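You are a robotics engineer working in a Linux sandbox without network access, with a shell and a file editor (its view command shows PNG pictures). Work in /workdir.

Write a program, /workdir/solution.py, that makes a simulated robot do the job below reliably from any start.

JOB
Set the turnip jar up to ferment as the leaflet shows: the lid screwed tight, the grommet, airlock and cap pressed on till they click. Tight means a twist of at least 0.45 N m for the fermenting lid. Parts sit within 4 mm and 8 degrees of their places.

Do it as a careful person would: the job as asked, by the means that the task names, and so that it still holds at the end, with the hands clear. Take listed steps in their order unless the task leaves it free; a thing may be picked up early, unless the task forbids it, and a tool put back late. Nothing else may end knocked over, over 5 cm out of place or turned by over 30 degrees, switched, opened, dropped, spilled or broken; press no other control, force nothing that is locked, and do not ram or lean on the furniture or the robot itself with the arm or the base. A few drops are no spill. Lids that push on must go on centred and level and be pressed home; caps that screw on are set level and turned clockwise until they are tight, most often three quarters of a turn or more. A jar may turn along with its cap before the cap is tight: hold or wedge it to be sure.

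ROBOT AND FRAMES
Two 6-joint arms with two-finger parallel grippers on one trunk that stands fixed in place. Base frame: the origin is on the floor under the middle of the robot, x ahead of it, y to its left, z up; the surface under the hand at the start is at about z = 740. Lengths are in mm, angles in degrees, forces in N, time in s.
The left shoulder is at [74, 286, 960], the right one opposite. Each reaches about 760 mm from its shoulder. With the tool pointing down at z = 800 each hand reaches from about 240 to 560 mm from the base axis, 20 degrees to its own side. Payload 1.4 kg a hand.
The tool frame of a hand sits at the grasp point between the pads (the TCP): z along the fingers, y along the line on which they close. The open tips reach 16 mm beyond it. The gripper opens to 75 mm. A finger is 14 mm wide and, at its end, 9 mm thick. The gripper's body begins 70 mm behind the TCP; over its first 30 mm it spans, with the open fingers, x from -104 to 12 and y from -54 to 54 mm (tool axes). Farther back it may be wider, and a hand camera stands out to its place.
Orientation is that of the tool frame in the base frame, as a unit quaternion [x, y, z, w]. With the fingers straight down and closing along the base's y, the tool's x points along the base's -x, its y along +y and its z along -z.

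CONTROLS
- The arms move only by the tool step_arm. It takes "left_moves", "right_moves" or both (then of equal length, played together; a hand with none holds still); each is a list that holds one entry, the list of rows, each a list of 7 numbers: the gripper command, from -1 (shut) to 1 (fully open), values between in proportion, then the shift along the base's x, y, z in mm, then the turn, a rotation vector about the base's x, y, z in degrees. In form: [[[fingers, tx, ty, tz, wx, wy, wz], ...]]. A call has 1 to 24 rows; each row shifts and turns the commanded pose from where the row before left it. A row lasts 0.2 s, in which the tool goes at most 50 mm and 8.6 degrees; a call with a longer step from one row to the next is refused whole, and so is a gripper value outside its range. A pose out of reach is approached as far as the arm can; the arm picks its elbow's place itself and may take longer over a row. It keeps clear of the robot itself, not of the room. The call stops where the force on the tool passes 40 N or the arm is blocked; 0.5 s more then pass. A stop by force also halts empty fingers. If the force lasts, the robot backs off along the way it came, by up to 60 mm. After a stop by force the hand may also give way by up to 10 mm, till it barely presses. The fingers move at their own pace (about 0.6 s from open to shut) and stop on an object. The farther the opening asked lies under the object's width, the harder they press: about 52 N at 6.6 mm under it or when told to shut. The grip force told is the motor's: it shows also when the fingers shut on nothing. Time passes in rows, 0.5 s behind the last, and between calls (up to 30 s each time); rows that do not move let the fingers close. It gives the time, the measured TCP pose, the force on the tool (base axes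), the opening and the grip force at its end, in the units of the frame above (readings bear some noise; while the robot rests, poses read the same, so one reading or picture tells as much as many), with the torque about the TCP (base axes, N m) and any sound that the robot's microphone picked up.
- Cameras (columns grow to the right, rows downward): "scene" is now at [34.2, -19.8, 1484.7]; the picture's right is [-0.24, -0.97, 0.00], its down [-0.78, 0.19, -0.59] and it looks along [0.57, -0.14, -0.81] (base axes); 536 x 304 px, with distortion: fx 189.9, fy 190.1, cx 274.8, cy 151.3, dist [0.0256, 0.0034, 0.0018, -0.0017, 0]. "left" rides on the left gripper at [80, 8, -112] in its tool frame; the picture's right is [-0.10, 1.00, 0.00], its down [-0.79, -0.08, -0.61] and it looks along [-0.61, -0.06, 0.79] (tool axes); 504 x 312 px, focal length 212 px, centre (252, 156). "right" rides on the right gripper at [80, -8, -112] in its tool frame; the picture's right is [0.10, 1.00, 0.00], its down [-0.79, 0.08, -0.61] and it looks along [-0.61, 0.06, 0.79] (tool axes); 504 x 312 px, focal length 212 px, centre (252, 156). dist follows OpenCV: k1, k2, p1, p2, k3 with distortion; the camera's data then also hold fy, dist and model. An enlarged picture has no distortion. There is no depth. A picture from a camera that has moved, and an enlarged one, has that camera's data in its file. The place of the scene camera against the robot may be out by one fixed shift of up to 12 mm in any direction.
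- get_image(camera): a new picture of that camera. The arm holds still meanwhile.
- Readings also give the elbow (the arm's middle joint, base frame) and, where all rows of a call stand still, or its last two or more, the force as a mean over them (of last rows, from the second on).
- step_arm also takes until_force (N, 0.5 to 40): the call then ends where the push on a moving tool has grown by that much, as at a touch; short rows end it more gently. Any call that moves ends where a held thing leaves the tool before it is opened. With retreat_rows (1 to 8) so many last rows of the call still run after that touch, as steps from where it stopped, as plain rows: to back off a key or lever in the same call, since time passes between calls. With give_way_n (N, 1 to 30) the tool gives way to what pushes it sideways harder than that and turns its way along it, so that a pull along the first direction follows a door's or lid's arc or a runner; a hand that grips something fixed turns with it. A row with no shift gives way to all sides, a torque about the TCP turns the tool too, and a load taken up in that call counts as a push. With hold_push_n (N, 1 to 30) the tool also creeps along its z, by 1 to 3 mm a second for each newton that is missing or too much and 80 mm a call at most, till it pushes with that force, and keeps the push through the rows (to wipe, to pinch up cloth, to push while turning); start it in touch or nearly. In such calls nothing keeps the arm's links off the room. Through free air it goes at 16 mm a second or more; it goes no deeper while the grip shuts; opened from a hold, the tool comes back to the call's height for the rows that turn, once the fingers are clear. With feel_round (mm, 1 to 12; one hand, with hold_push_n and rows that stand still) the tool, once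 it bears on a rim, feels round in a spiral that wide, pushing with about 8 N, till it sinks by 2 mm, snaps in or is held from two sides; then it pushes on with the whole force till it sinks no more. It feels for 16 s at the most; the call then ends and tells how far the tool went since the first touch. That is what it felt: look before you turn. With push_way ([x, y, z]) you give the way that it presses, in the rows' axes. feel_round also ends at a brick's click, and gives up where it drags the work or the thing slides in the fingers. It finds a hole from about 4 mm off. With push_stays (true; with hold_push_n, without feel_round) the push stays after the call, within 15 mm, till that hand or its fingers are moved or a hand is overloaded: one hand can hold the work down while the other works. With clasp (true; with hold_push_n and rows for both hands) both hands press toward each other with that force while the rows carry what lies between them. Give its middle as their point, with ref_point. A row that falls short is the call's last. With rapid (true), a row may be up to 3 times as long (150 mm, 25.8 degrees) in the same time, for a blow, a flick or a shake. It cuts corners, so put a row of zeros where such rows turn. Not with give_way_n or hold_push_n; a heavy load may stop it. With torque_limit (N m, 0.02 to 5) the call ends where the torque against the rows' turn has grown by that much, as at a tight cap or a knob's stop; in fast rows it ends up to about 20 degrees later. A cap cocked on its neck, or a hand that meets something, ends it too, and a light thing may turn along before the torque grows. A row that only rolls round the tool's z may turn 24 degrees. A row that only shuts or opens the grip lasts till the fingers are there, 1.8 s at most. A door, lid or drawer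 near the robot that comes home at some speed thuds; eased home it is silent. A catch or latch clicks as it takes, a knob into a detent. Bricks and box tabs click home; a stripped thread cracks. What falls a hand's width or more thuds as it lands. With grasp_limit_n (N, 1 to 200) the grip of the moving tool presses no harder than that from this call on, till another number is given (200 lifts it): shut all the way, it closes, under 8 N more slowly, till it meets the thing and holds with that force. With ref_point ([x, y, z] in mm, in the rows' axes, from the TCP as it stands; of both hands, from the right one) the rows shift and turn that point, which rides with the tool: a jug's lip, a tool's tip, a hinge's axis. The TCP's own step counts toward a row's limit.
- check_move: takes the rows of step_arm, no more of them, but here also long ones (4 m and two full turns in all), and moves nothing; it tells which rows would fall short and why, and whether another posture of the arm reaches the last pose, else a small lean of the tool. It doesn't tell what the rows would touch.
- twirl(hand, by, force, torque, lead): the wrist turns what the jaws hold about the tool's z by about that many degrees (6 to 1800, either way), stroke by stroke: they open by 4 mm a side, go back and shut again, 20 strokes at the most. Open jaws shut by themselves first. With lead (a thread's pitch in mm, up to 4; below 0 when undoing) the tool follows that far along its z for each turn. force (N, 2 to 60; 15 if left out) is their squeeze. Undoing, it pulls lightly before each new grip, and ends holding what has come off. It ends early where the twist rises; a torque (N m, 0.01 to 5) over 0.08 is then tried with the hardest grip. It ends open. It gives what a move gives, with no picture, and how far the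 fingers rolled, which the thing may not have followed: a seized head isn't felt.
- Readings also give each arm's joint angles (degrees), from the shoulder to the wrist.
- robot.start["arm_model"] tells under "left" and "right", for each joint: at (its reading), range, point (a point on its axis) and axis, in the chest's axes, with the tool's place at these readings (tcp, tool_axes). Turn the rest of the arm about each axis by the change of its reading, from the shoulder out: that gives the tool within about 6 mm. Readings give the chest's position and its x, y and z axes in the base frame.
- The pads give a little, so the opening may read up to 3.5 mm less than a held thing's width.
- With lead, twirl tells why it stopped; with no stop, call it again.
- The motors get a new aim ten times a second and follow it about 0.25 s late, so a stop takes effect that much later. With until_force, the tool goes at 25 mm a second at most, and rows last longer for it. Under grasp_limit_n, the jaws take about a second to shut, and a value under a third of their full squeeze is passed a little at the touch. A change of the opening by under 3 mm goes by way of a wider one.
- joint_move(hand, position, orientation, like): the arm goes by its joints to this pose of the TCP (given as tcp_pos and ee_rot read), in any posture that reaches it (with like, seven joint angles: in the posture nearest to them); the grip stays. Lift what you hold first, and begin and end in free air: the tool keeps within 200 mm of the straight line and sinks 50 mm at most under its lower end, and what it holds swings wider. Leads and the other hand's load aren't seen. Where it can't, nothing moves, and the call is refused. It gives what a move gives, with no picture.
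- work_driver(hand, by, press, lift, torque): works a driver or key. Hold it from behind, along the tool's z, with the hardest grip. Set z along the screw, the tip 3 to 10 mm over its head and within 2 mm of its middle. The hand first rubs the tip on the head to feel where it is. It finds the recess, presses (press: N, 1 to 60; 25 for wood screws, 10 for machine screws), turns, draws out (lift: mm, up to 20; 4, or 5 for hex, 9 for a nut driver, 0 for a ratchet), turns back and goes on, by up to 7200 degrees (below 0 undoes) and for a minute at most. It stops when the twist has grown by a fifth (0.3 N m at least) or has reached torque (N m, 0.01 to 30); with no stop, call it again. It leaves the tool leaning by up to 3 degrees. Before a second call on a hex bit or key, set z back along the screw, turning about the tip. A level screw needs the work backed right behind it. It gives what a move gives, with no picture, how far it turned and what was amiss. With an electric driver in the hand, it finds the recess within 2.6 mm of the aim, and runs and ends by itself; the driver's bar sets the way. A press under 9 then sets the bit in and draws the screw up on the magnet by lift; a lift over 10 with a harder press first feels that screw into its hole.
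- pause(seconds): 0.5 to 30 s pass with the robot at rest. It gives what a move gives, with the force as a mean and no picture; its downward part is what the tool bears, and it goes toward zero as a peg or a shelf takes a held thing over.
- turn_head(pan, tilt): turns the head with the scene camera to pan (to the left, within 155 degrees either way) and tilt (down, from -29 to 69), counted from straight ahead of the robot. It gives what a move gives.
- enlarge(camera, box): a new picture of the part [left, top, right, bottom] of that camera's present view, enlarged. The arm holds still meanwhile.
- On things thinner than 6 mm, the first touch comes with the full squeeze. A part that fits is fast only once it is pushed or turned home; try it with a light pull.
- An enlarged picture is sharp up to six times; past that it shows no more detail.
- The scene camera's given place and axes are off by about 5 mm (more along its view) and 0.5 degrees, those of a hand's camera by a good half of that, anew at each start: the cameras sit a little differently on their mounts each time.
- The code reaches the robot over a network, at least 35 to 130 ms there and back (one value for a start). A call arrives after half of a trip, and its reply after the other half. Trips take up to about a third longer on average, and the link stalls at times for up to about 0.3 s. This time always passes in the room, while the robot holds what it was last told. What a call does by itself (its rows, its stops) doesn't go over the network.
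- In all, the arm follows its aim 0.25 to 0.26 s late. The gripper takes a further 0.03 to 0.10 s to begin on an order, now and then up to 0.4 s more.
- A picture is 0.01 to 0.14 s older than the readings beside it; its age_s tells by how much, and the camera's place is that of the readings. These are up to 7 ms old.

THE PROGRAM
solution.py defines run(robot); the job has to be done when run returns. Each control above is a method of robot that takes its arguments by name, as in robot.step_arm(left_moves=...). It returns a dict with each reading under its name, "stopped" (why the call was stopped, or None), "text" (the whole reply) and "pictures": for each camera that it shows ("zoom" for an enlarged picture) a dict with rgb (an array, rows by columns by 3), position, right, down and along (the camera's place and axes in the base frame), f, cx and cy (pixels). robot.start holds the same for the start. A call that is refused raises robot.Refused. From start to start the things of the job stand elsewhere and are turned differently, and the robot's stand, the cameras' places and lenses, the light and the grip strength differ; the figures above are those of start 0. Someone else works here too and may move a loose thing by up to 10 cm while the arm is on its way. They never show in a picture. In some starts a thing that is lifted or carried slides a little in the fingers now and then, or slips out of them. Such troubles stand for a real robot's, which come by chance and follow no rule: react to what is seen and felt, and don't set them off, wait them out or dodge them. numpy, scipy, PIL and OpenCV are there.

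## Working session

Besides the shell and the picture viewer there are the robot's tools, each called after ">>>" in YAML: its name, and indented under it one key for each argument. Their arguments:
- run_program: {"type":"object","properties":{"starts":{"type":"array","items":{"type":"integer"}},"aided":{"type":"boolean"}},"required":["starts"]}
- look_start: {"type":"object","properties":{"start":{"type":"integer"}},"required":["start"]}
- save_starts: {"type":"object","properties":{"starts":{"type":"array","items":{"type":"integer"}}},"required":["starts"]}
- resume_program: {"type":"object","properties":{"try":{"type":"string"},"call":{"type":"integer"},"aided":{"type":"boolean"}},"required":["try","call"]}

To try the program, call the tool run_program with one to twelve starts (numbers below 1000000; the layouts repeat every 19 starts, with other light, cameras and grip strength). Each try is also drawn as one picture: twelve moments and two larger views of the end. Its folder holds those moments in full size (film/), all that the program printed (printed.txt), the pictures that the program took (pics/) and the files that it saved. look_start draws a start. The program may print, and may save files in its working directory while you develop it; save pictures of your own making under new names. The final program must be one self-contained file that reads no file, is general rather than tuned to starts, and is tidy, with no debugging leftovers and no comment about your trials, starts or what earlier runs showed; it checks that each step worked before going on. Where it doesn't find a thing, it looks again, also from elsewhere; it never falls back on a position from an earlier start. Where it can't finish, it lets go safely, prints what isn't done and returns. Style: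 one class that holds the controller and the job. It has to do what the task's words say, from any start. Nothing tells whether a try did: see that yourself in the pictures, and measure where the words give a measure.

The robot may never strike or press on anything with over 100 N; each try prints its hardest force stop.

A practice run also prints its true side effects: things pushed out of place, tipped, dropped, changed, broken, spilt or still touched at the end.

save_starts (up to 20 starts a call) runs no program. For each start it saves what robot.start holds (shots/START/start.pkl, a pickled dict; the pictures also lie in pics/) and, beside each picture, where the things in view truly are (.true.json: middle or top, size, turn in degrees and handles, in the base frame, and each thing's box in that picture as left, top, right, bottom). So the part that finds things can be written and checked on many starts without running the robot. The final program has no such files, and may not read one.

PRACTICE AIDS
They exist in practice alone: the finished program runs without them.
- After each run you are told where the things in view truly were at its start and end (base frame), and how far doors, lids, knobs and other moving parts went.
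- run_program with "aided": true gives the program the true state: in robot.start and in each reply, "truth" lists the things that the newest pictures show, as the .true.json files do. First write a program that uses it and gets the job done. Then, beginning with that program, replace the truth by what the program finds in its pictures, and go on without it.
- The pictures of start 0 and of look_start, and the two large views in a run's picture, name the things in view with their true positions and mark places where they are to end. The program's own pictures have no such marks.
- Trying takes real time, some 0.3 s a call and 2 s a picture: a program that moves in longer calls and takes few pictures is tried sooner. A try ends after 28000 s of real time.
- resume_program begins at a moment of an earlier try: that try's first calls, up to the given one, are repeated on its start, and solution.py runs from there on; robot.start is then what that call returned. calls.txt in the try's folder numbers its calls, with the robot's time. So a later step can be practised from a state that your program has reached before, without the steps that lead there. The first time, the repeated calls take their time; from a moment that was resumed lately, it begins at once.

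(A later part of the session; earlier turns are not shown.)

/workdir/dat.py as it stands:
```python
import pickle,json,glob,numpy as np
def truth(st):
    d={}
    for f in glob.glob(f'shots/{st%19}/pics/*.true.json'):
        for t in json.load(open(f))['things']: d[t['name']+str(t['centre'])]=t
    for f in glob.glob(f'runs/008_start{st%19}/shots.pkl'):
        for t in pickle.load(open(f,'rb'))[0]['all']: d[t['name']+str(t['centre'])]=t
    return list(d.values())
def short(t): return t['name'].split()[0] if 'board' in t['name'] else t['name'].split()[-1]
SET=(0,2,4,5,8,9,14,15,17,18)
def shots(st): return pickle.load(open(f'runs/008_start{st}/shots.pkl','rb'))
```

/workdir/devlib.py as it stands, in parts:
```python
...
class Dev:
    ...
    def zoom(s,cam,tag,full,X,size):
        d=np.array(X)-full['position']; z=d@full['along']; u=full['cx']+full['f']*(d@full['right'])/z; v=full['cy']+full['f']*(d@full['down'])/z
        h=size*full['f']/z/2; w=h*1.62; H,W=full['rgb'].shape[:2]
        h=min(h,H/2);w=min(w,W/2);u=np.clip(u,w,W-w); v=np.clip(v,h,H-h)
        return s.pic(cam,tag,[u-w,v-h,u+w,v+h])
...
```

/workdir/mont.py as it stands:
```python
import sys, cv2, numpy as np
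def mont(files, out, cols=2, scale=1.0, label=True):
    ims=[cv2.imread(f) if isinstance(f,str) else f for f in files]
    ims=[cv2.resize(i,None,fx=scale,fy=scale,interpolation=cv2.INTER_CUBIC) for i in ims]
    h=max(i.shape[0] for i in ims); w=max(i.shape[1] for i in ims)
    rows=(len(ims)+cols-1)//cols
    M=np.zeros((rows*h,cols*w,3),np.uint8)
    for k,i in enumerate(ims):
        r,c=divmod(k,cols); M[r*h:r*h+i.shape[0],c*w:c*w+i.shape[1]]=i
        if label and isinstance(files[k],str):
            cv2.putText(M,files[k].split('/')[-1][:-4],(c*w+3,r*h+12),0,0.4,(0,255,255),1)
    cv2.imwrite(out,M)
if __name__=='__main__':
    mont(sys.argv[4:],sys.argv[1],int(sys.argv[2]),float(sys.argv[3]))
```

View /workdir/tmp/a.png

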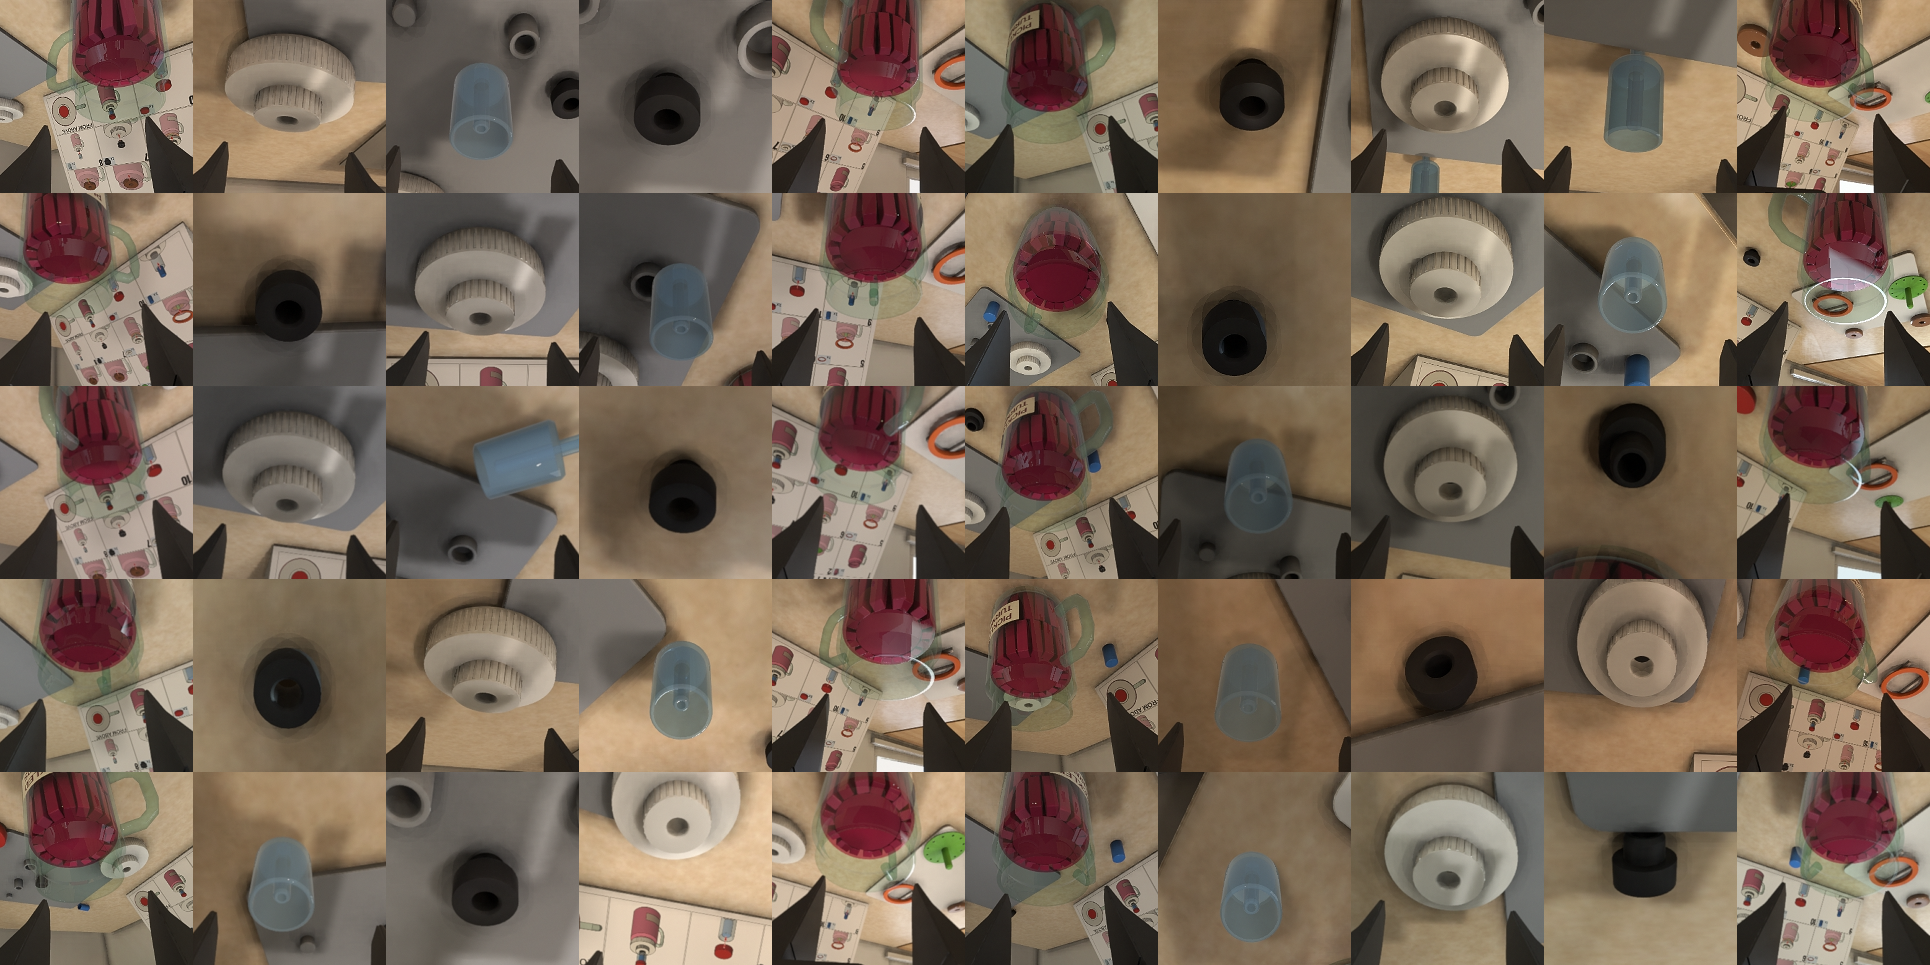

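```bash
cd /workdir
cat > src/10_geom.py <<'E'
import itertools
from types import SimpleNamespace as Data

import cv2
import numpy as np
from scipy.spatial.transform import Rotation

UP = np.array([0.0, 0.0, 1.0])
TABLE = 740.0
BOARD = 8.0


# ---------------------------------------------------------------- geometry

def norm(v):
    return float(np.linalg.norm(v))


def unit(v):
    v = np.asarray(v, float)
    return v / np.maximum(np.linalg.norm(v, axis=-1, keepdims=True), 1e-9)


def turn(vector):
    """Rotation matrix of a rotation vector in degrees."""
    return cv2.Rodrigues(np.radians(np.asarray(vector, float)))[0]


def turn_of(matrix):
    """Rotation vector of a rotation matrix, in degrees."""
    return np.degrees(Rotation.from_matrix(matrix).as_rotvec())


def angle(a, b):
    return float(np.degrees(np.arccos(np.clip(unit(a) @ unit(b), -1, 1))))


def swing(a, b):
    """The shortest rotation vector that takes direction a to direction b."""
    across = np.cross(unit(a), unit(b))
    return (unit(across) if norm(across) > 1e-6 else frame(a)[:, 0]) * angle(a, b)


def frame(axis):
    """A right-handed frame whose third column is the axis."""
    z = unit(axis)
    x = np.eye(3)[0 if abs(z[0]) < 0.8 else 1]
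    x = unit(x - z * (x @ z))
    return np.array([x, np.cross(z, x), z]).T


def level(heading):
    """The level unit vector with this heading in degrees."""
    return np.array([np.cos(np.radians(heading)), np.sin(np.radians(heading)), 0.0])


def heading_of(v):
    return float(np.degrees(np.arctan2(v[1], v[0])))


def wrap(degrees):
    return (degrees + 180) % 360 - 180


def ramp(x, zero, one):
    return np.clip((x - zero) / (one - zero), 0, 1)


def pose(at, axis=UP):
    """Pose of a round part: its middle, and its axis, which points up once it is fitted."""
    return Data(at=np.array(at, float), axis=unit(axis))

E
cat > src/20_shapes.py <<'E'

# ---------------------------------------------------------------- the parts

def shape(outline, creases=(), clear=False):
    """A solid of revolution from its half section (radius, height), with its middle as origin.

    Creases are the corners of the section that show as edges inside the silhouette.
    """
    section = np.array(outline, float)
    height = section[:, 1].max()
    section[:, 1] -= height / 2
    return Data(section=section, creases=creases, clear=clear, height=height, radius=section[:, 0].max())


SHAPES = {
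    'jar': shape([(0, 0), (48, 0), (52, 4), (52, 118), (43, 130), (43, 150), (0, 150)], (5,), clear=True),
    'follower': shape([(0, 0), (36, 0), (37.5, 1.5), (37.5, 3), (6, 4), (6, 45), (3, 48), (0, 48)]),
    'weight': shape([(9, 0), (25, 0), (27, 2), (27, 12), (25, 14), (9, 14), (7, 12), (7, 2)], (3, 6)),
    'gasket': shape([(35, 0), (37, 0), (38.5, 7), (45, 7), (45, 10), (35, 10)], (4, 5)),
    'lid': shape([(46, 0), (50, 0), (50, 22), (24, 22), (24, 36), (8, 36), (8, 18), (46, 18)], (0, 1, 2, 3, 4, 5)),
    'grommet': shape([(4.5, 0), (6.5, 0), (8, 2), (8, 10), (13, 10), (13, 21), (6.5, 21), (4.5, 19)], (0, 4, 5, 7)),
    'cup': shape([(0, 0), (3.5, 0), (4.5, 1.5), (4.5, 14), (15, 14), (18, 17), (18, 68), (0, 68)], (6,), clear=True),
    'bell': shape([(9, 0), (10.5, 0), (10.5, 33), (9.5, 34), (0, 34), (0, 32), (9, 32)], (0, 1, 2)),
    'cap': shape([(19, 0), (21, 0), (21, 13), (20, 14), (0, 14), (0, 12), (19, 12)], (0, 1, 2)),
}


def likeness(name, tone):
    """How much each pixel has the colour of a part, from 0 to 1.

    A tone is lightness, red over green and blue over green, as logs relative to the table top.
    """
    light, u, v = tone[..., 0], tone[..., 1], tone[..., 2]
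    if name == 'turnips':
        return ramp(u, 0.3, 0.6) * ramp(v - 0.35 * u, -0.03, 0.07)
    if name == 'follower':
        return ramp(-u - v, 0.3, 0.6) * ramp(-u, 0.12, 0.25)
    if name == 'weight':
        return ramp(u + 0.6 * v, 0.06, 0.13) * ramp(u, 0.58, 0.45) * ramp(v, 0.25, 0.15) * ramp(light, -0.1, -0.25)
    if name == 'gasket':
        return ramp(u, 0.25, 0.4) * ramp(v + 0.25 * u, 0.04, -0.08)
    if name == 'cap':
        return ramp(u, 0.35, 0.6) * ramp(v - 0.35 * u, 0.07, -0.03) * ramp(v + 0.25 * u, -0.03, 0.07)
    if name == 'bell':
        return ramp(v - u, 0.68, 0.9)
    if name == 'cup':
        return ramp(-u, 0.14, 0.22) * ramp(v, 0.0, 0.12) * ramp(light, -1.4, -1.1)
    if name == 'grommet':
        return ramp(light, -0.95, -1.35) * ramp(np.hypot(u + 0.1, v - 0.17), 0.45, 0.3)
    if name == 'lid':
        return ramp(np.hypot(u + 0.08, v - 0.14), 0.2, 0.12) * ramp(light, -0.9, -0.5)
    return ramp(-u - 0.6 * v, 0.0, 0.15)


def first_hit(body, origin, rays):
    """Distance along each ray to a solid of revolution, all in the solid's own frame."""
    (r0, z0), (r1, z1) = body.section.T[:, :, None], np.roll(body.section, -1, 0).T[:, :, None]
    z1 = np.where(abs(z1 - z0) < 1e-3, z0 + 1e-3, z1)
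    slope = (r1 - r0) / (z1 - z0)
    here = r0 + slope * (origin[2] - z0)
    rate = slope * rays[:, 2]
    a = rays[:, 0] ** 2 + rays[:, 1] ** 2 - rate ** 2
    b = rays[:, :2] @ origin[:2] - here * rate
    c = origin[:2] @ origin[:2] - here ** 2
    with np.errstate(invalid='ignore', divide='ignore'):
        root = np.sqrt(b * b - a * c)
        t = np.array([(-b - root) / a, (-b + root) / a])
        share = (origin[2] + t * rays[:, 2] - z0) / (z1 - z0)
        return np.where((share >= 0) & (share <= 1) & (t > 0), t, np.inf).min((0, 1))


def hits(name, at, eye, points):
    """Distance from the eye to a part along the rays through these points."""
    axes = frame(at.axis)
    return first_hit(SHAPES[name], (eye - at.at) @ axes, unit(points - eye) @ axes)


def contour(name, at, eye, spacing):
    """The edges that a part shows from the eye: points, outward directions, and which lie on its silhouette."""
    body, axes = SHAPES[name], frame(at.axis)
    eye = (eye - at.at) @ axes
    points, along, corner = [], [], []
    for i, ((r, z), (r1, z1)) in enumerate(zip(body.section, np.roll(body.section, -1, 0))):
        if r > 0:
            a = np.linspace(0, 2 * np.pi, max(10, int(2 * np.pi * r / spacing)), endpoint=False)
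            points.append(np.stack([r * np.cos(a), r * np.sin(a), np.full_like(a, z)], 1))
            along.append(np.stack([-np.sin(a), np.cos(a), 0 * a], 1))
            corner.append(np.full(len(a), i))
        if r > 0 and r1 > 0 and z1 - z > 2.5:
            cos = (r + (r1 - r) / (z1 - z) * (eye[2] - z)) / max(np.hypot(*eye[:2]), 1e-6)
            count = int(np.ceil((z1 - z) / spacing))
            share = (np.arange(count)[:, None] + 0.5) / count
            for side in (-1, 1) if abs(cos) < 1 else ():
                a = np.arctan2(eye[1], eye[0]) + side * np.arccos(cos)
                p0, p1 = np.array([[k * np.cos(a), k * np.sin(a), h] for k, h in ((r, z), (r1, z1))])
                points.append(p0 + share * (p1 - p0))
                along.append(np.tile(unit(p1 - p0), (count, 1)))
                corner.append(np.full(count, -1 - i))
    points, along, corner = np.vstack(points), np.vstack(along), np.concatenate(corner)
    out = unit(np.cross(along, points - eye))
    depth = np.linalg.norm(points - eye, axis=1)
    plus, minus = (first_hit(body, eye, unit(points + side * 0.12 * out - eye)) for side in (1, -1))
    silhouette = np.isinf(plus) != np.isinf(minus)
    out[np.isinf(minus)] *= -1
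    in_view = np.maximum(plus, minus) > depth - 0.6
    step = np.maximum(plus, minus) > np.minimum(plus, minus) + 6
    crease = np.isin(corner, body.creases)
    keep = silhouette | (crease & (in_view | body.clear)) | (step & in_view & (np.minimum(plus, minus) > depth - 5))
    return Data(points=points[keep] @ axes.T + at.at, out=out[keep] @ axes.T, silhouette=silhouette[keep],
                corner=corner[keep])

E
cat > src/30_vision.py <<'E'

# ---------------------------------------------------------------- pictures

def make_view(picture, table_colour):
    """A picture with its camera, and with its colours taken relative to the table's."""
    rgb = cv2.GaussianBlur(picture['rgb'].astype(np.float32), (0, 0), 0.8)
    logs = np.log((cv2.GaussianBlur(rgb, (0, 0), 0.8) + 5) / np.float32(table_colour + 5))
    tone = np.dstack([logs[..., 1], logs[..., 0] - logs[..., 1], logs[..., 2] - logs[..., 1]])
    return Data(rgb=rgb / np.float32(table_colour), tone=tone, eye=np.array(picture['position'], float),
                axes=np.array([picture['right'], picture['down'], picture['along']], float), f=picture['f'],
                centre=np.array([picture['cx'], picture['cy']]) - 0.5, size=np.array(rgb.shape[1::-1]),
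                hidden=np.zeros(rgb.shape[:2], np.float32), alike={})


def table_colour_in(rgb):
    """The colour of the table top: the commonest light, warm colour of a picture."""
    pixels = cv2.blur(rgb.astype(np.float32), (5, 5)).reshape(-1, 3) + 1
    pixels = pixels[pixels[:, 1] > 0.6 * np.percentile(pixels[:, 1], 80)]
    chroma = np.log(pixels[:, [0, 2]] / pixels[:, [1]])
    warmth = chroma[:, 0] - chroma[:, 1]
    centre = np.median(chroma[warmth > np.percentile(warmth, 60)], 0)
    for _ in range(8):
        near = np.linalg.norm(chroma - centre, axis=1) < 0.05
        if not near.any():
            return np.median(pixels, 0)
        centre = chroma[near].mean(0)
    green = np.percentile(pixels[near, 1], 65)
    return green * np.exp([centre[0], 0, centre[1]])


def project(view, points):
    local = (np.asarray(points) - view.eye) @ view.axes.T
    return view.centre + view.f * local[..., :2] / np.maximum(local[..., 2:], 1.0)


def ray(view, pixel):
    return np.append((np.asarray(pixel) - view.centre) / view.f, 1) @ view.axes


def on_plane(view, pixel, height):
    direction = ray(view, pixel)
    return view.eye + direction * (height - view.eye[2]) / direction[2]


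def pixel_size(view, point):
    return max(float((point - view.eye) @ view.axes[2]), 20.0) / view.f


def sample(image, pixels):
    pixels = np.asarray(pixels, np.float32)
    flat = pixels.reshape(len(pixels), -1, 2)
    found = cv2.remap(image, flat, None, cv2.INTER_LINEAR, borderMode=cv2.BORDER_REPLICATE)
    return found.reshape(pixels.shape[:-1] + image.shape[2:])


def in_sight(view, pixels, border=3):
    inside = ((pixels > border) & (pixels < view.size - 1 - border)).all(-1)
    return inside & (sample(view.hidden, pixels) < 0.3)


def alike(view, name):
    if name not in view.alike:
        view.alike[name] = likeness(name, view.tone).astype(np.float32)
    return view.alike[name]


def edges_in_view(name, at, view, others=(), count=130):
    """The contour of a part in a picture, without what the fingers and other parts hide."""
    body = SHAPES[name]
    edges = contour(name, at, view.eye, (2 * np.pi * body.radius + 2 * body.height) / count)
    edges.pixels = project(view, edges.points)
    edges.normal = unit(project(view, edges.points + 0.1 * edges.out) - edges.pixels)
    edges.total = len(edges.pixels)
    keep = in_sight(view, edges.pixels) if edges.total else np.zeros(0, bool)
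    depth = np.linalg.norm(edges.points - view.eye, axis=1)
    for other, other_at in others:
        if not SHAPES[other].clear:
            for side in (-0.8, 0.8):
                keep &= hits(other, other_at, view.eye, edges.points + side * edges.out) > depth - 1.5
    for key in ('points', 'out', 'silhouette', 'corner', 'pixels', 'normal'):
        setattr(edges, key, getattr(edges, key)[keep])
    return edges


def find_edges(name, view, edges, reach):
    """For each contour point, the offset in pixels to the likeliest edge across it, and how clear that is."""
    half = int(2.2 * reach) + 5
    steps = np.arange(-half, half + 1.0)
    line = edges.pixels[:, None] + steps[:, None] * edges.normal[:, None]
    beside = 1.3 * edges.normal[:, None, ::-1] * [1, -1]
    across = lambda image: sum(sample(image, line + k * beside) for k in (-1, 0, 1)) / 3
    if name == 'jar':
        tint = across(view.tone) @ np.float32([0, -1, -0.6])
        slope = -np.gradient(tint, axis=1)
        slope = np.where(edges.silhouette[:, None], np.maximum(slope, 0), abs(slope))
        strength = slope / (slope + 0.012) * np.clip(0.06 / (slope + 1e-6), 0, 1)
    else:
        rgb, like = across(view.rgb), across(alike(view, name))
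        change = np.gradient(rgb, axis=1)
        grey = change.mean(2)
        slope = np.sqrt(grey ** 2 + 3 * ((change - grey[..., None]) ** 2).sum(2))
        relative = slope / (rgb.mean(2) + 0.15)
        inner, outer = np.roll(like, 3, 1), np.roll(like, -3, 1)
        rim = inner * (0.75 if name == 'lid' else 0.3) + (0.25 if name == 'lid' else 0.7) * np.maximum(inner - outer, 0)
        strength = relative / (relative + 0.015) * np.where(edges.silhouette[:, None], rim, np.maximum(inner, outer))
    peak = (slope >= np.roll(slope, 1, 1)) & (slope > np.roll(slope, -1, 1)) & (abs(steps) <= half - 4)
    peak &= in_sight(view, line, 1)
    best = np.argmax(peak * strength * np.exp(-0.5 * (steps / reach) ** 2), 1).clip(1, len(steps) - 2)
    rows = np.arange(len(best))
    before, top, after = (slope[rows, best + k] for k in (-1, 0, 1))
    offset = steps[best] + np.clip(0.5 * (after - before) / (2 * top - before - after + 1e-9), -0.5, 0.5)
    return offset, (peak * strength)[rows, best]


def fit(name, start, views, others=(), slack=4.0, lean=12.0, play=(30.0, 30.0, 30.0)):
    """Move a part's model till its edges lie on those in the pictures.

    The start may be off by slack (mm) in the picture. The axis is held to the start's within
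    about lean degrees, and the middle within play (mm along x, y and z).
    """
    at = pose(start.at, start.axis)
    prior = np.diag(1 / np.square([*play, np.radians(lean), np.radians(lean)]))
    tilts = frame(start.axis)[:, :2].T
    spread = np.linalg.inv(prior)
    for share in (1, 1, 0.7, 0.5, 0.35, 0.25, 0.15, 0.1, 0, 0, 0):
        normal, moment, marks, total = prior.copy(), np.zeros(5), [], 0
        for view in views:
            edges = edges_in_view(name, at, view, others)
            total += edges.total
            if len(edges.pixels) < 8:
                continue
            size = pixel_size(view, at.at)
            reach = min(max(share * slack / size, 1.3), 30)
            offset, strength = find_edges(name, view, edges, reach)
            shifts = [np.tile(e, (len(offset), 1)) for e in np.eye(3)]
            shifts += [np.cross(t, edges.points - at.at) for t in tilts]
            rows = np.stack([((project(view, edges.points + 0.01 * s) - edges.pixels) * edges.normal).sum(1) * 100
                             for s in shifts], 1)
            weight = strength ** 2 / (1 + (offset / (0.6 * reach)) ** 2) / max(0.8 * reach, 1.5) ** 2
            normal += rows.T @ (rows * weight[:, None])
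            moment += rows.T @ (offset * weight)
            marks.append(np.minimum(strength / 0.45, 1) * np.exp(-0.5 * (offset / max(1.0, 0.25 / size)) ** 2))
        if not marks:
            return Data(at=at.at, axis=at.axis, score=0.0, seen=0.0, evidence=-1.0, spread=spread)
        off = np.append(at.at - start.at, tilts @ np.radians(swing(start.axis, at.axis)))
        spread = np.linalg.inv(normal)
        step = spread @ (moment - prior @ off)
        at = pose(at.at + step[:3], turn(np.degrees(step[3:] @ tilts)) @ at.axis)
    marks = np.concatenate(marks)
    return Data(at=at.at, axis=at.axis, score=float(marks.mean()), seen=len(marks) / total,
                evidence=float((marks - 0.45).sum()) / 130, spread=spread)


def search(name, guess, view, reach, others=(), count=1):
    """The likeliest places of a part within reach (mm) of a guess, by sliding its contour over a picture."""
    edges = contour(name, guess, view.eye, (2 * np.pi * SHAPES[name].radius + 2 * SHAPES[name].height) / 70)
    pixels = project(view, edges.points)
    normal = unit(project(view, edges.points + 0.1 * edges.out) - pixels)
    size = pixel_size(view, guess.at)
    scale = min(1.0, 44 * size / max(2 * SHAPES[name].radius, SHAPES[name].height) * (1.6 if name == 'lid' else 1))
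    shrink = lambda image: cv2.resize(image, None, fx=scale, fy=scale, interpolation=cv2.INTER_AREA)
    slopes = lambda image: [cv2.Sobel(image, cv2.CV_32F, *d) / 8 for d in ((1, 0), (0, 1))]
    like, free = shrink(alike(view, name)), 1 - shrink(view.hidden)
    (lx, ly), (gx, gy) = slopes(cv2.GaussianBlur(like, (0, 0), 1.2)), slopes(shrink(view.tone[..., 0]))
    far = int(min(reach / size * scale, max(like.shape))) + 1
    total, maps = np.zeros((2 * far + 1, 2 * far + 1), np.float32), {}
    for pixel, direction, silhouette in zip((pixels + 0.5) * scale - 0.5, normal, edges.silhouette):
        key = (int(round(heading_of(direction) / 22.5)) % 16, bool(silhouette))
        if key not in maps:
            nx, ny, _ = level(22.5 * key[0])
            grey = np.maximum(abs(gx * nx + gy * ny) - 0.7 * abs(gx * ny - gy * nx), 0)
            grey = cv2.GaussianBlur(np.float32(grey / (grey + 0.03)), (0, 0), 1.0) * cv2.dilate(like, np.ones((5, 5)))
            rim = np.clip(-4 * (lx * nx + ly * ny), -0.5, 1) * key[1] * (0.3 if name == 'lid' else 1)
            maps[key] = np.float32((grey + rim) * free + 0.15 * (1 - free))
        shift = np.float32([[1, 0, far - pixel[0]], [0, 1, far - pixel[1]]])
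        total += cv2.warpAffine(maps[key], shift, total.shape, flags=cv2.INTER_NEAREST)
    found = []
    for _ in range(count):
        _, best, _, (x, y) = cv2.minMaxLoc(total)
        pixel = project(view, guess.at) + (np.array([x, y]) - far) / scale
        place = pose(view.eye + ray(view, pixel) * size * view.f, guess.axis)
        place.score = best / len(pixels)
        found.append(place)
        cv2.circle(total, (x, y), 10, -1e3, -1)
    return found

E
cat > vdev.py <<'E'
import pickle,glob,time
for f in ('10_geom','20_shapes','30_vision'): exec(open(f'/workdir/src/{f}.py').read())
from dat import *
from mont import mont
np.set_printoptions(precision=2,suppress=True,linewidth=200)
def finger_mask(v):
    d=(v.tone[...,0]<-1.0).astype(np.uint8); n,l=cv2.connectedComponents(d)
    m=np.isin(l,[k for k in set(l[-1]) if k]).astype(np.uint8); v.hidden=cv2.dilate(m,np.ones((7,7))).astype(np.float32)
def draw(p,v,L,sc=1):
    im=cv2.resize(p['rgb'][:,:,::-1].copy(),None,fx=sc,fy=sc,interpolation=cv2.INTER_CUBIC)
    for name,at in L:
        e=edges_in_view(name,at,v)
        for q,s in zip(e.pixels,e.silhouette): cv2.circle(im,tuple(np.int32(((q+.5)*sc-.5)*16)),12,(0,255,255) if s else (255,0,255),-1,cv2.LINE_AA,4)
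    return im
def closeups():
    out=[]
    for st in SET:
        S=shots(st); col={s['cam']:table_colour_in(s['rgb']) for s in S[9:11]}
        for s in S:
            if 'thing' in s and not s['tag'].endswith('full'): out.append((st,short(s['thing']),s,col[s['cam']],s['thing']))
    T={short(t):t for t in truth(6)}
    for r in('003','007'):
        S=pickle.load(open(f'runs/{r}_start6/shots.pkl','rb'))
        col={'right':table_colour_in([s for s in S if s['tag']=='cap_full'][0]['rgb']),'left':table_colour_in([s for s in S if s['tag']=='follower_full'][0]['rgb'])}
        for s in S:
            if s['tag'] in SHAPES and s['cam']!='scene':
                t=T[s['tag']]
                if s['tag']=='weight': t=dict(t,centre=[309,343,747] if r=='003' else [507,360,755])
                out.append((6,s['tag'],s,col[s['cam']],t))
    return out
E
python3 - <<'E'
from vdev import *
C=closeups(); ims=[]; R=[]
for st,n,s,col,t in C:
    if n=='jar' or t['tilt']>30 or (st,n)==(8,'cup'): continue
    v=make_view(s,col); finger_mask(v); t0=time.time()
    g=search(n,pose(t['centre']),v,45)[0]; f=fit(n,g,[v],slack=4); f=fit(n,f,[v],slack=1.5)
    R.append((st,n,s,col,t,f))
    if st in(6,9): ims.append(draw(s,v,[(n,f)])[:,96:408])
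for n in SHAPES: print(n,np.array([r[5].score for r in R if r[1]==n]))
print(time.time()-t0)
pickle.dump(R,open('tmp/R.pkl','wb')); mont(ims,'tmp/a.png',8,.8)
E
```

```text
jar []
follower [0.97 0.92 0.95 0.96 0.91 0.91 0.9  0.94 0.98 0.95 0.98 0.95 0.93 0.88]
weight [0.78 0.57 0.59 0.82 0.72 0.75 0.71 0.54 0.68 0.76 0.61 0.49 0.73 0.58 0.73 0.56 0.7  0.75 0.74 0.75 0.57 0.55 0.37 0.71]
gasket [0.89 0.75 0.87 0.78 0.82 0.79 0.71 0.8  0.8  0.8  0.84 0.8  0.77 0.79]
lid [0.45 0.63 0.5  0.65 0.46 0.62 0.55 0.65 0.59 0.6  0.59 0.46 0.47 0.63]
grommet [0.79 0.82 0.77 0.81 0.79 0.68 0.79 0.76 0.6  0.81 0.78]
cup [0.76 0.58 0.67 0.68 0.79 0.6  0.54 0.56 0.58 0.62 0.6  0.58 0.54]
bell [0.47 0.24 0.69 0.51 0.34 0.59 0.76 0.47 0.41]
cap [0.84 0.73 0.87 0.76 0.87 0.99 0.7  0.91 0.9  0.54 0.82 0.82 0.81 0.  ]
0.10380077362060547
```

View /workdir/tmp/a.png

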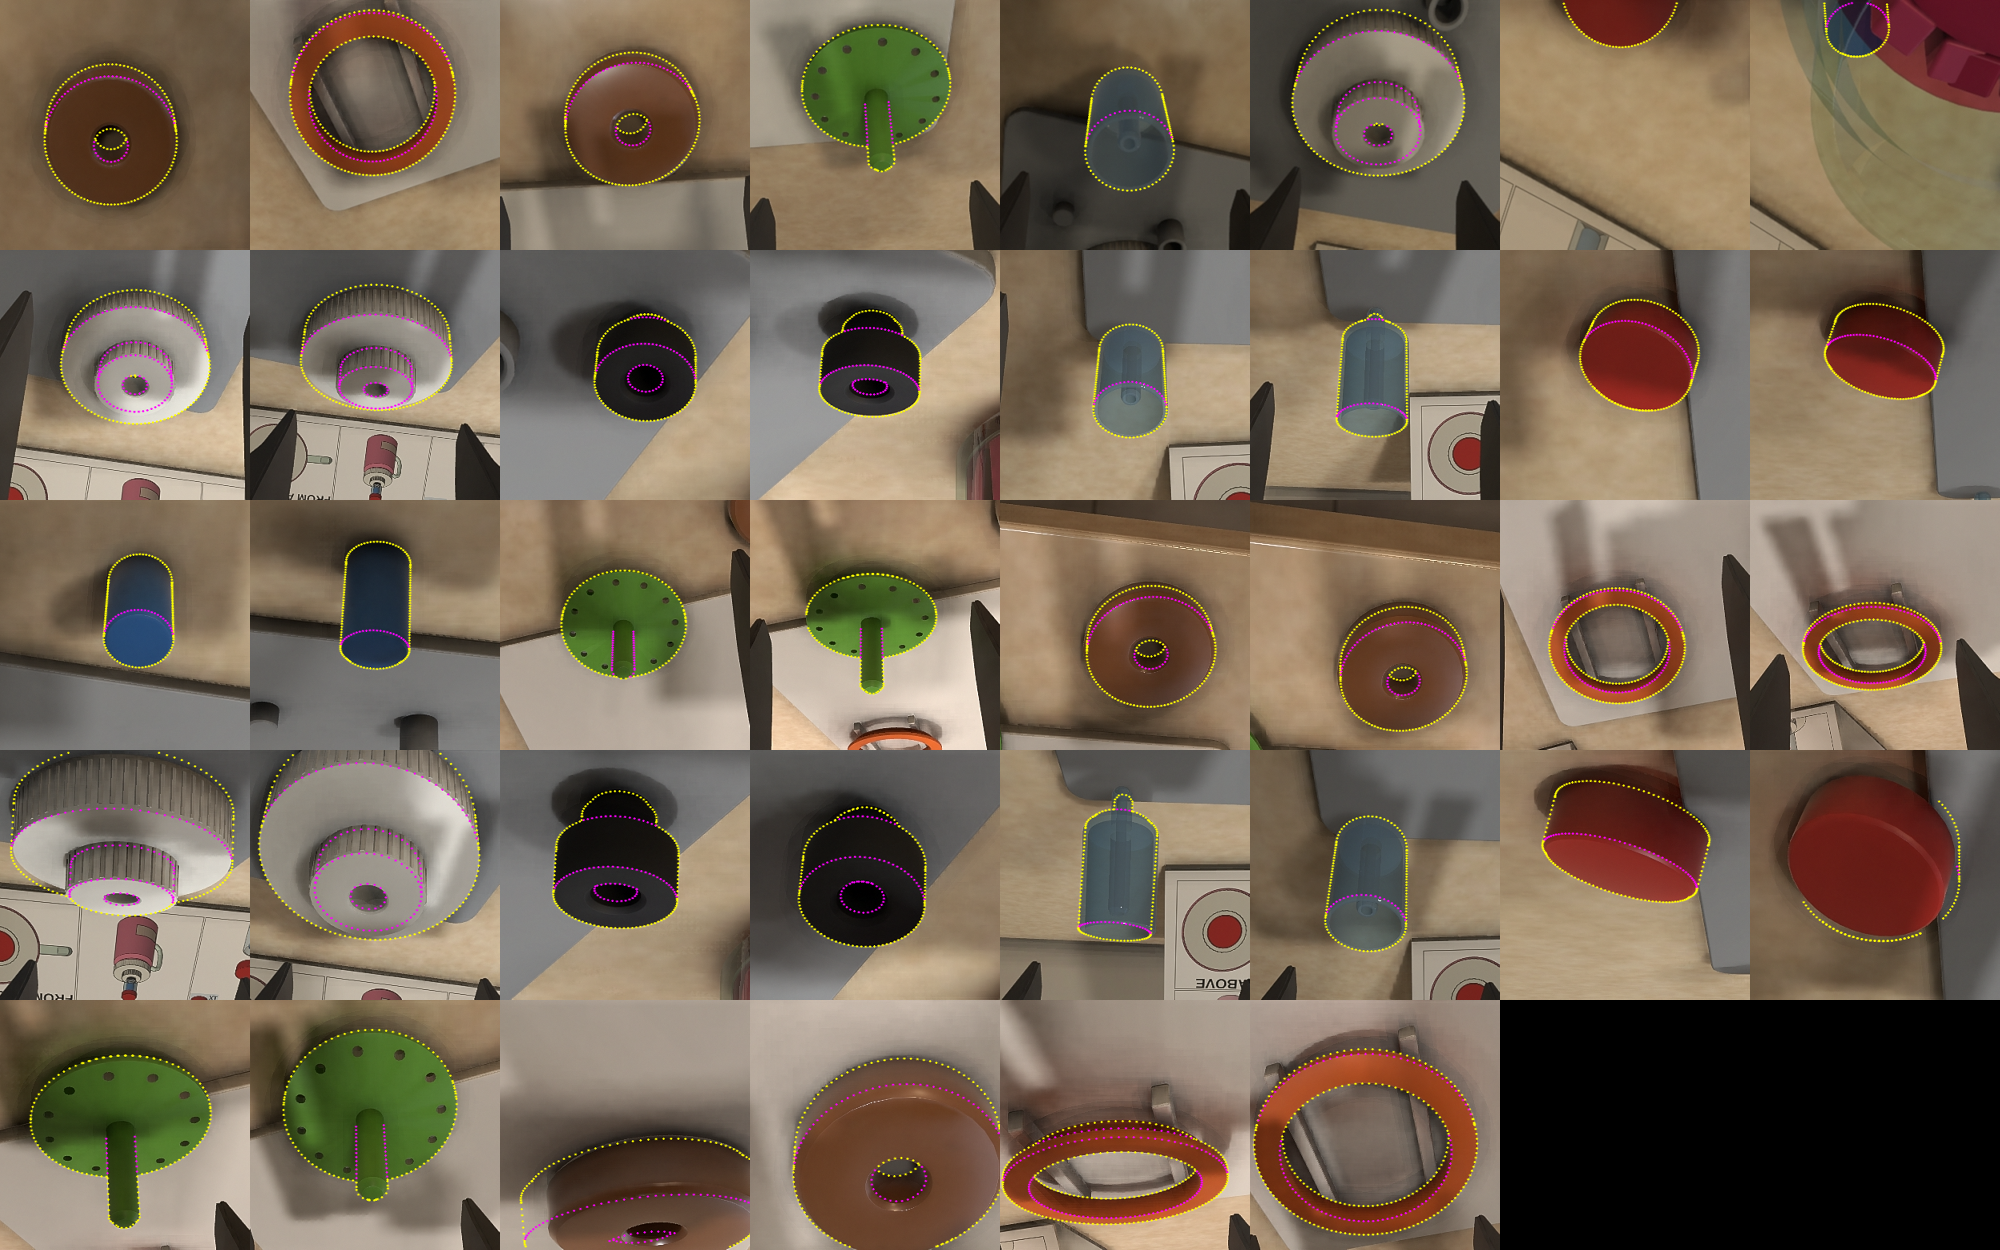

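```bash
cd /workdir; cat > calib_prof.py <<'E'
from vdev import *
def calib(n,items,iters=7,fixr=None,verbose=True):
    B=SHAPES[n]; S0=B.section.copy(); K=len(S0)
    rs=sorted(set(S0[:,0])-{0.0,B.radius if fixr is None else fixr}); zs=sorted(set(S0[:,1]))[1:]
    NP=len(rs)+len(zs); x=np.zeros(NP)
    Mr=np.array([[S0[k,0]==r for r in rs]+[0]*len(zs) for k in range(K)],float); Mz=np.array([[0]*len(rs)+[S0[k,1]==z for z in zs] for k in range(K)],float)
    for it in range(iters):
        A=np.eye(NP)*3; b=-x*3; sc=[]
        for m in items:
            v=m[0]; f=m[1]=fit(n,m[1],[v],m[2] if len(m)>2 else (),slack=1.2); sc.append(f.score)
            e=edges_in_view(n,f,v,m[2] if len(m)>2 else (),count=200)
            if len(e.pixels)<30: continue
            size=pixel_size(v,f.at); reach=max((1.2 if it<3 else 0.5)/size,1.5); o,s=find_edges(n,v,e,reach)
            d=lambda sh:((project(v,e.points+0.01*sh)-e.pixels)*e.normal).sum(1)*100
            rel=e.points-f.at; rad=unit(rel-np.outer(rel@f.axis,f.axis))
            Jp=np.stack([d(np.tile(k,(len(o),1))) for k in np.eye(3)]+[d(np.cross(t,rel)) for t in frame(f.axis)[:,:2].T],1)
            c=np.where(e.corner>=0,e.corner,-1-e.corner)
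            Jx=d(rad)[:,None]*Mr[c]+(d(np.tile(f.axis,(len(o),1)))*(e.corner>=0))[:,None]*Mz[c]
            w=s**2/(1+(o/(0.6*reach))**2)
            Hp=np.linalg.inv(Jp.T@(Jp*w[:,None])+1e-3*np.eye(5)); C=Jx.T@(Jp*w[:,None])
            A+=Jx.T@(Jx*w[:,None])-C@Hp@C.T; b+=Jx.T@(o*w)-C@Hp@Jp.T@(o*w)
        x+=np.linalg.solve(A,b); B.section=S0+np.stack([Mr@x,Mz@x],1)
        if it==0: s0=np.mean(sc)
    print(n,round(s0,2),round(np.mean(sc),2),[tuple(map(float,p)) for p in np.round(B.section-[0,S0[:,1].min()],1)]); print('    sd',1/np.sqrt(np.diag(A))[:],rs,[float(z-S0[:,1].min()) for z in zs]) if verbose>1 else 0
if __name__=='__main__':
    R=pickle.load(open('tmp/R.pkl','rb'))
    for n in list(SHAPES)[1:]:
        items=[]
        for st,m,s,col,t,f in R:
            if m==n and f.score>0.4:
                v=make_view(s,col)
                if n not in('cap','bell'): finger_mask(v)
                items.append([v,f])
        calib(n,items)
E
python3 calib_prof.py; python3 - <<'E'
from vdev import *
C=[c for c in closeups() if c[1]=='jar']; ims=[]
for st,n,s,col,t in [C[i] for i in (0,2,7,12,20,21,22,24)]:
    v=make_view(s,col); g=v.tone@np.float32([0,-1,-0.6]); ims.append(cv2.cvtColor(np.uint8(np.clip(100+g*700,0,255)),cv2.COLOR_GRAY2BGR))
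mont(ims,'tmp/a.png',4,1)
E
```

```text
follower 0.94 0.95 [(0.0, 0.0), (36.3, 0.0), (37.5, 1.4), (37.5, 2.4), (6.0, 4.0), (6.0, 44.4), (3.7, 47.6), (0.0, 47.6)]
weight 0.67 0.68 [(7.7, 0.0), (25.7, 0.0), (27.0, 1.3), (27.0, 11.3), (25.7, 12.9), (7.7, 12.9), (7.2, 11.3), (7.2, 1.3)]
gasket 0.8 0.87 [(35.0, 0.0), (37.9, 0.0), (38.5, 7.3), (45.0, 7.3), (45.0, 9.3), (35.0, 9.3)]
lid 0.56 0.82 [(46.0, 0.0), (50.0, 0.0), (50.0, 19.5), (26.0, 19.5), (26.0, 35.2), (8.5, 35.2), (8.5, 16.5), (46.0, 16.5)]
grommet 0.77 0.88 [(5.3, 0.0), (6.2, 0.0), (8.2, 2.6), (8.2, 11.0), (13.0, 11.0), (13.0, 21.7), (6.2, 21.7), (5.3, 20.7)]
cup 0.63 0.75 [(0.0, 0.0), (3.5, 0.0), (4.9, 1.8), (4.9, 15.0), (15.1, 15.0), (18.0, 18.8), (18.0, 65.5), (0.0, 65.5)]
bell 0.56 0.6 [(9.0, 0.0), (10.5, 0.0), (10.5, 33.1), (10.4, 33.3), (0.0, 33.3), (0.0, 32.0), (9.0, 32.0)]
cap 0.82 0.82 [(19.0, 0.0), (21.0, 0.0), (21.0, 12.8), (20.2, 13.8), (0.0, 13.8), (0.0, 12.0), (19.0, 12.0)]
```

View /workdir/tmp/a.png

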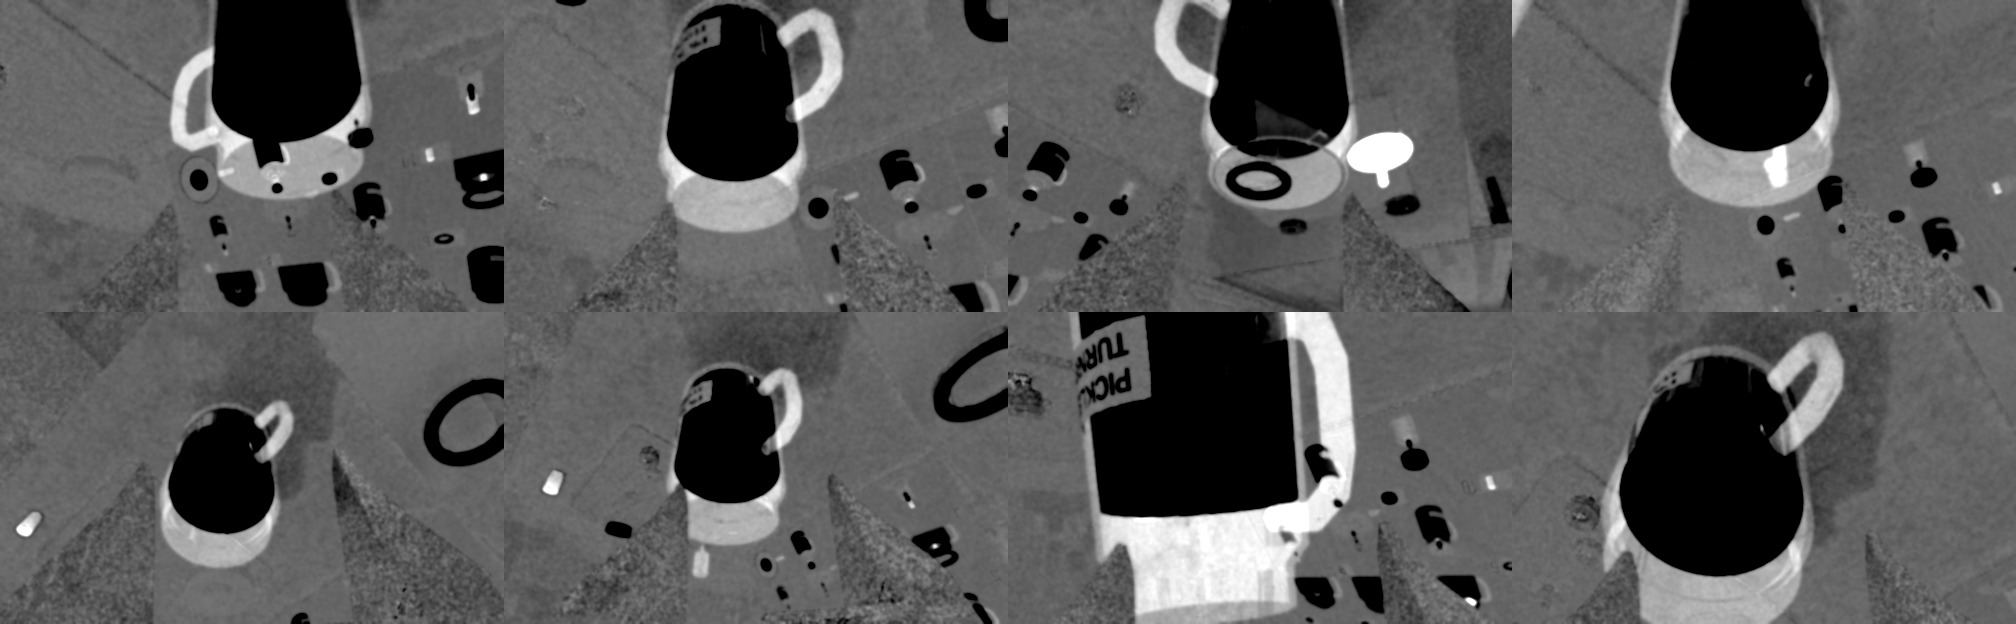

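```bash
cd /workdir; rm tmp/a.png; python3 - <<'E'
from vdev import *
C=[c for c in closeups() if c[1]=='cup']; ims=[];im2=[]
for st,n,s,col,t in [C[i] for i in (0,1,3,4,5,12,13)]:
    v=make_view(s,col); g=v.tone@np.float32([0,-1,-0.4]); c=(slice(20,270),slice(180,330)) if st!=8 else (slice(20,270),slice(250,480))
    ims.append(np.uint8(np.clip(s['rgb'][:,:,::-1][c]*1.5,0,255))[:,-150:]); im2.append(cv2.cvtColor(np.uint8(np.clip(70+g*600,0,255)),cv2.COLOR_GRAY2BGR)[c][:,-150:])
mont(ims+im2,'tmp/a.png',7,1.8)
E
```

```text
(no output)
```

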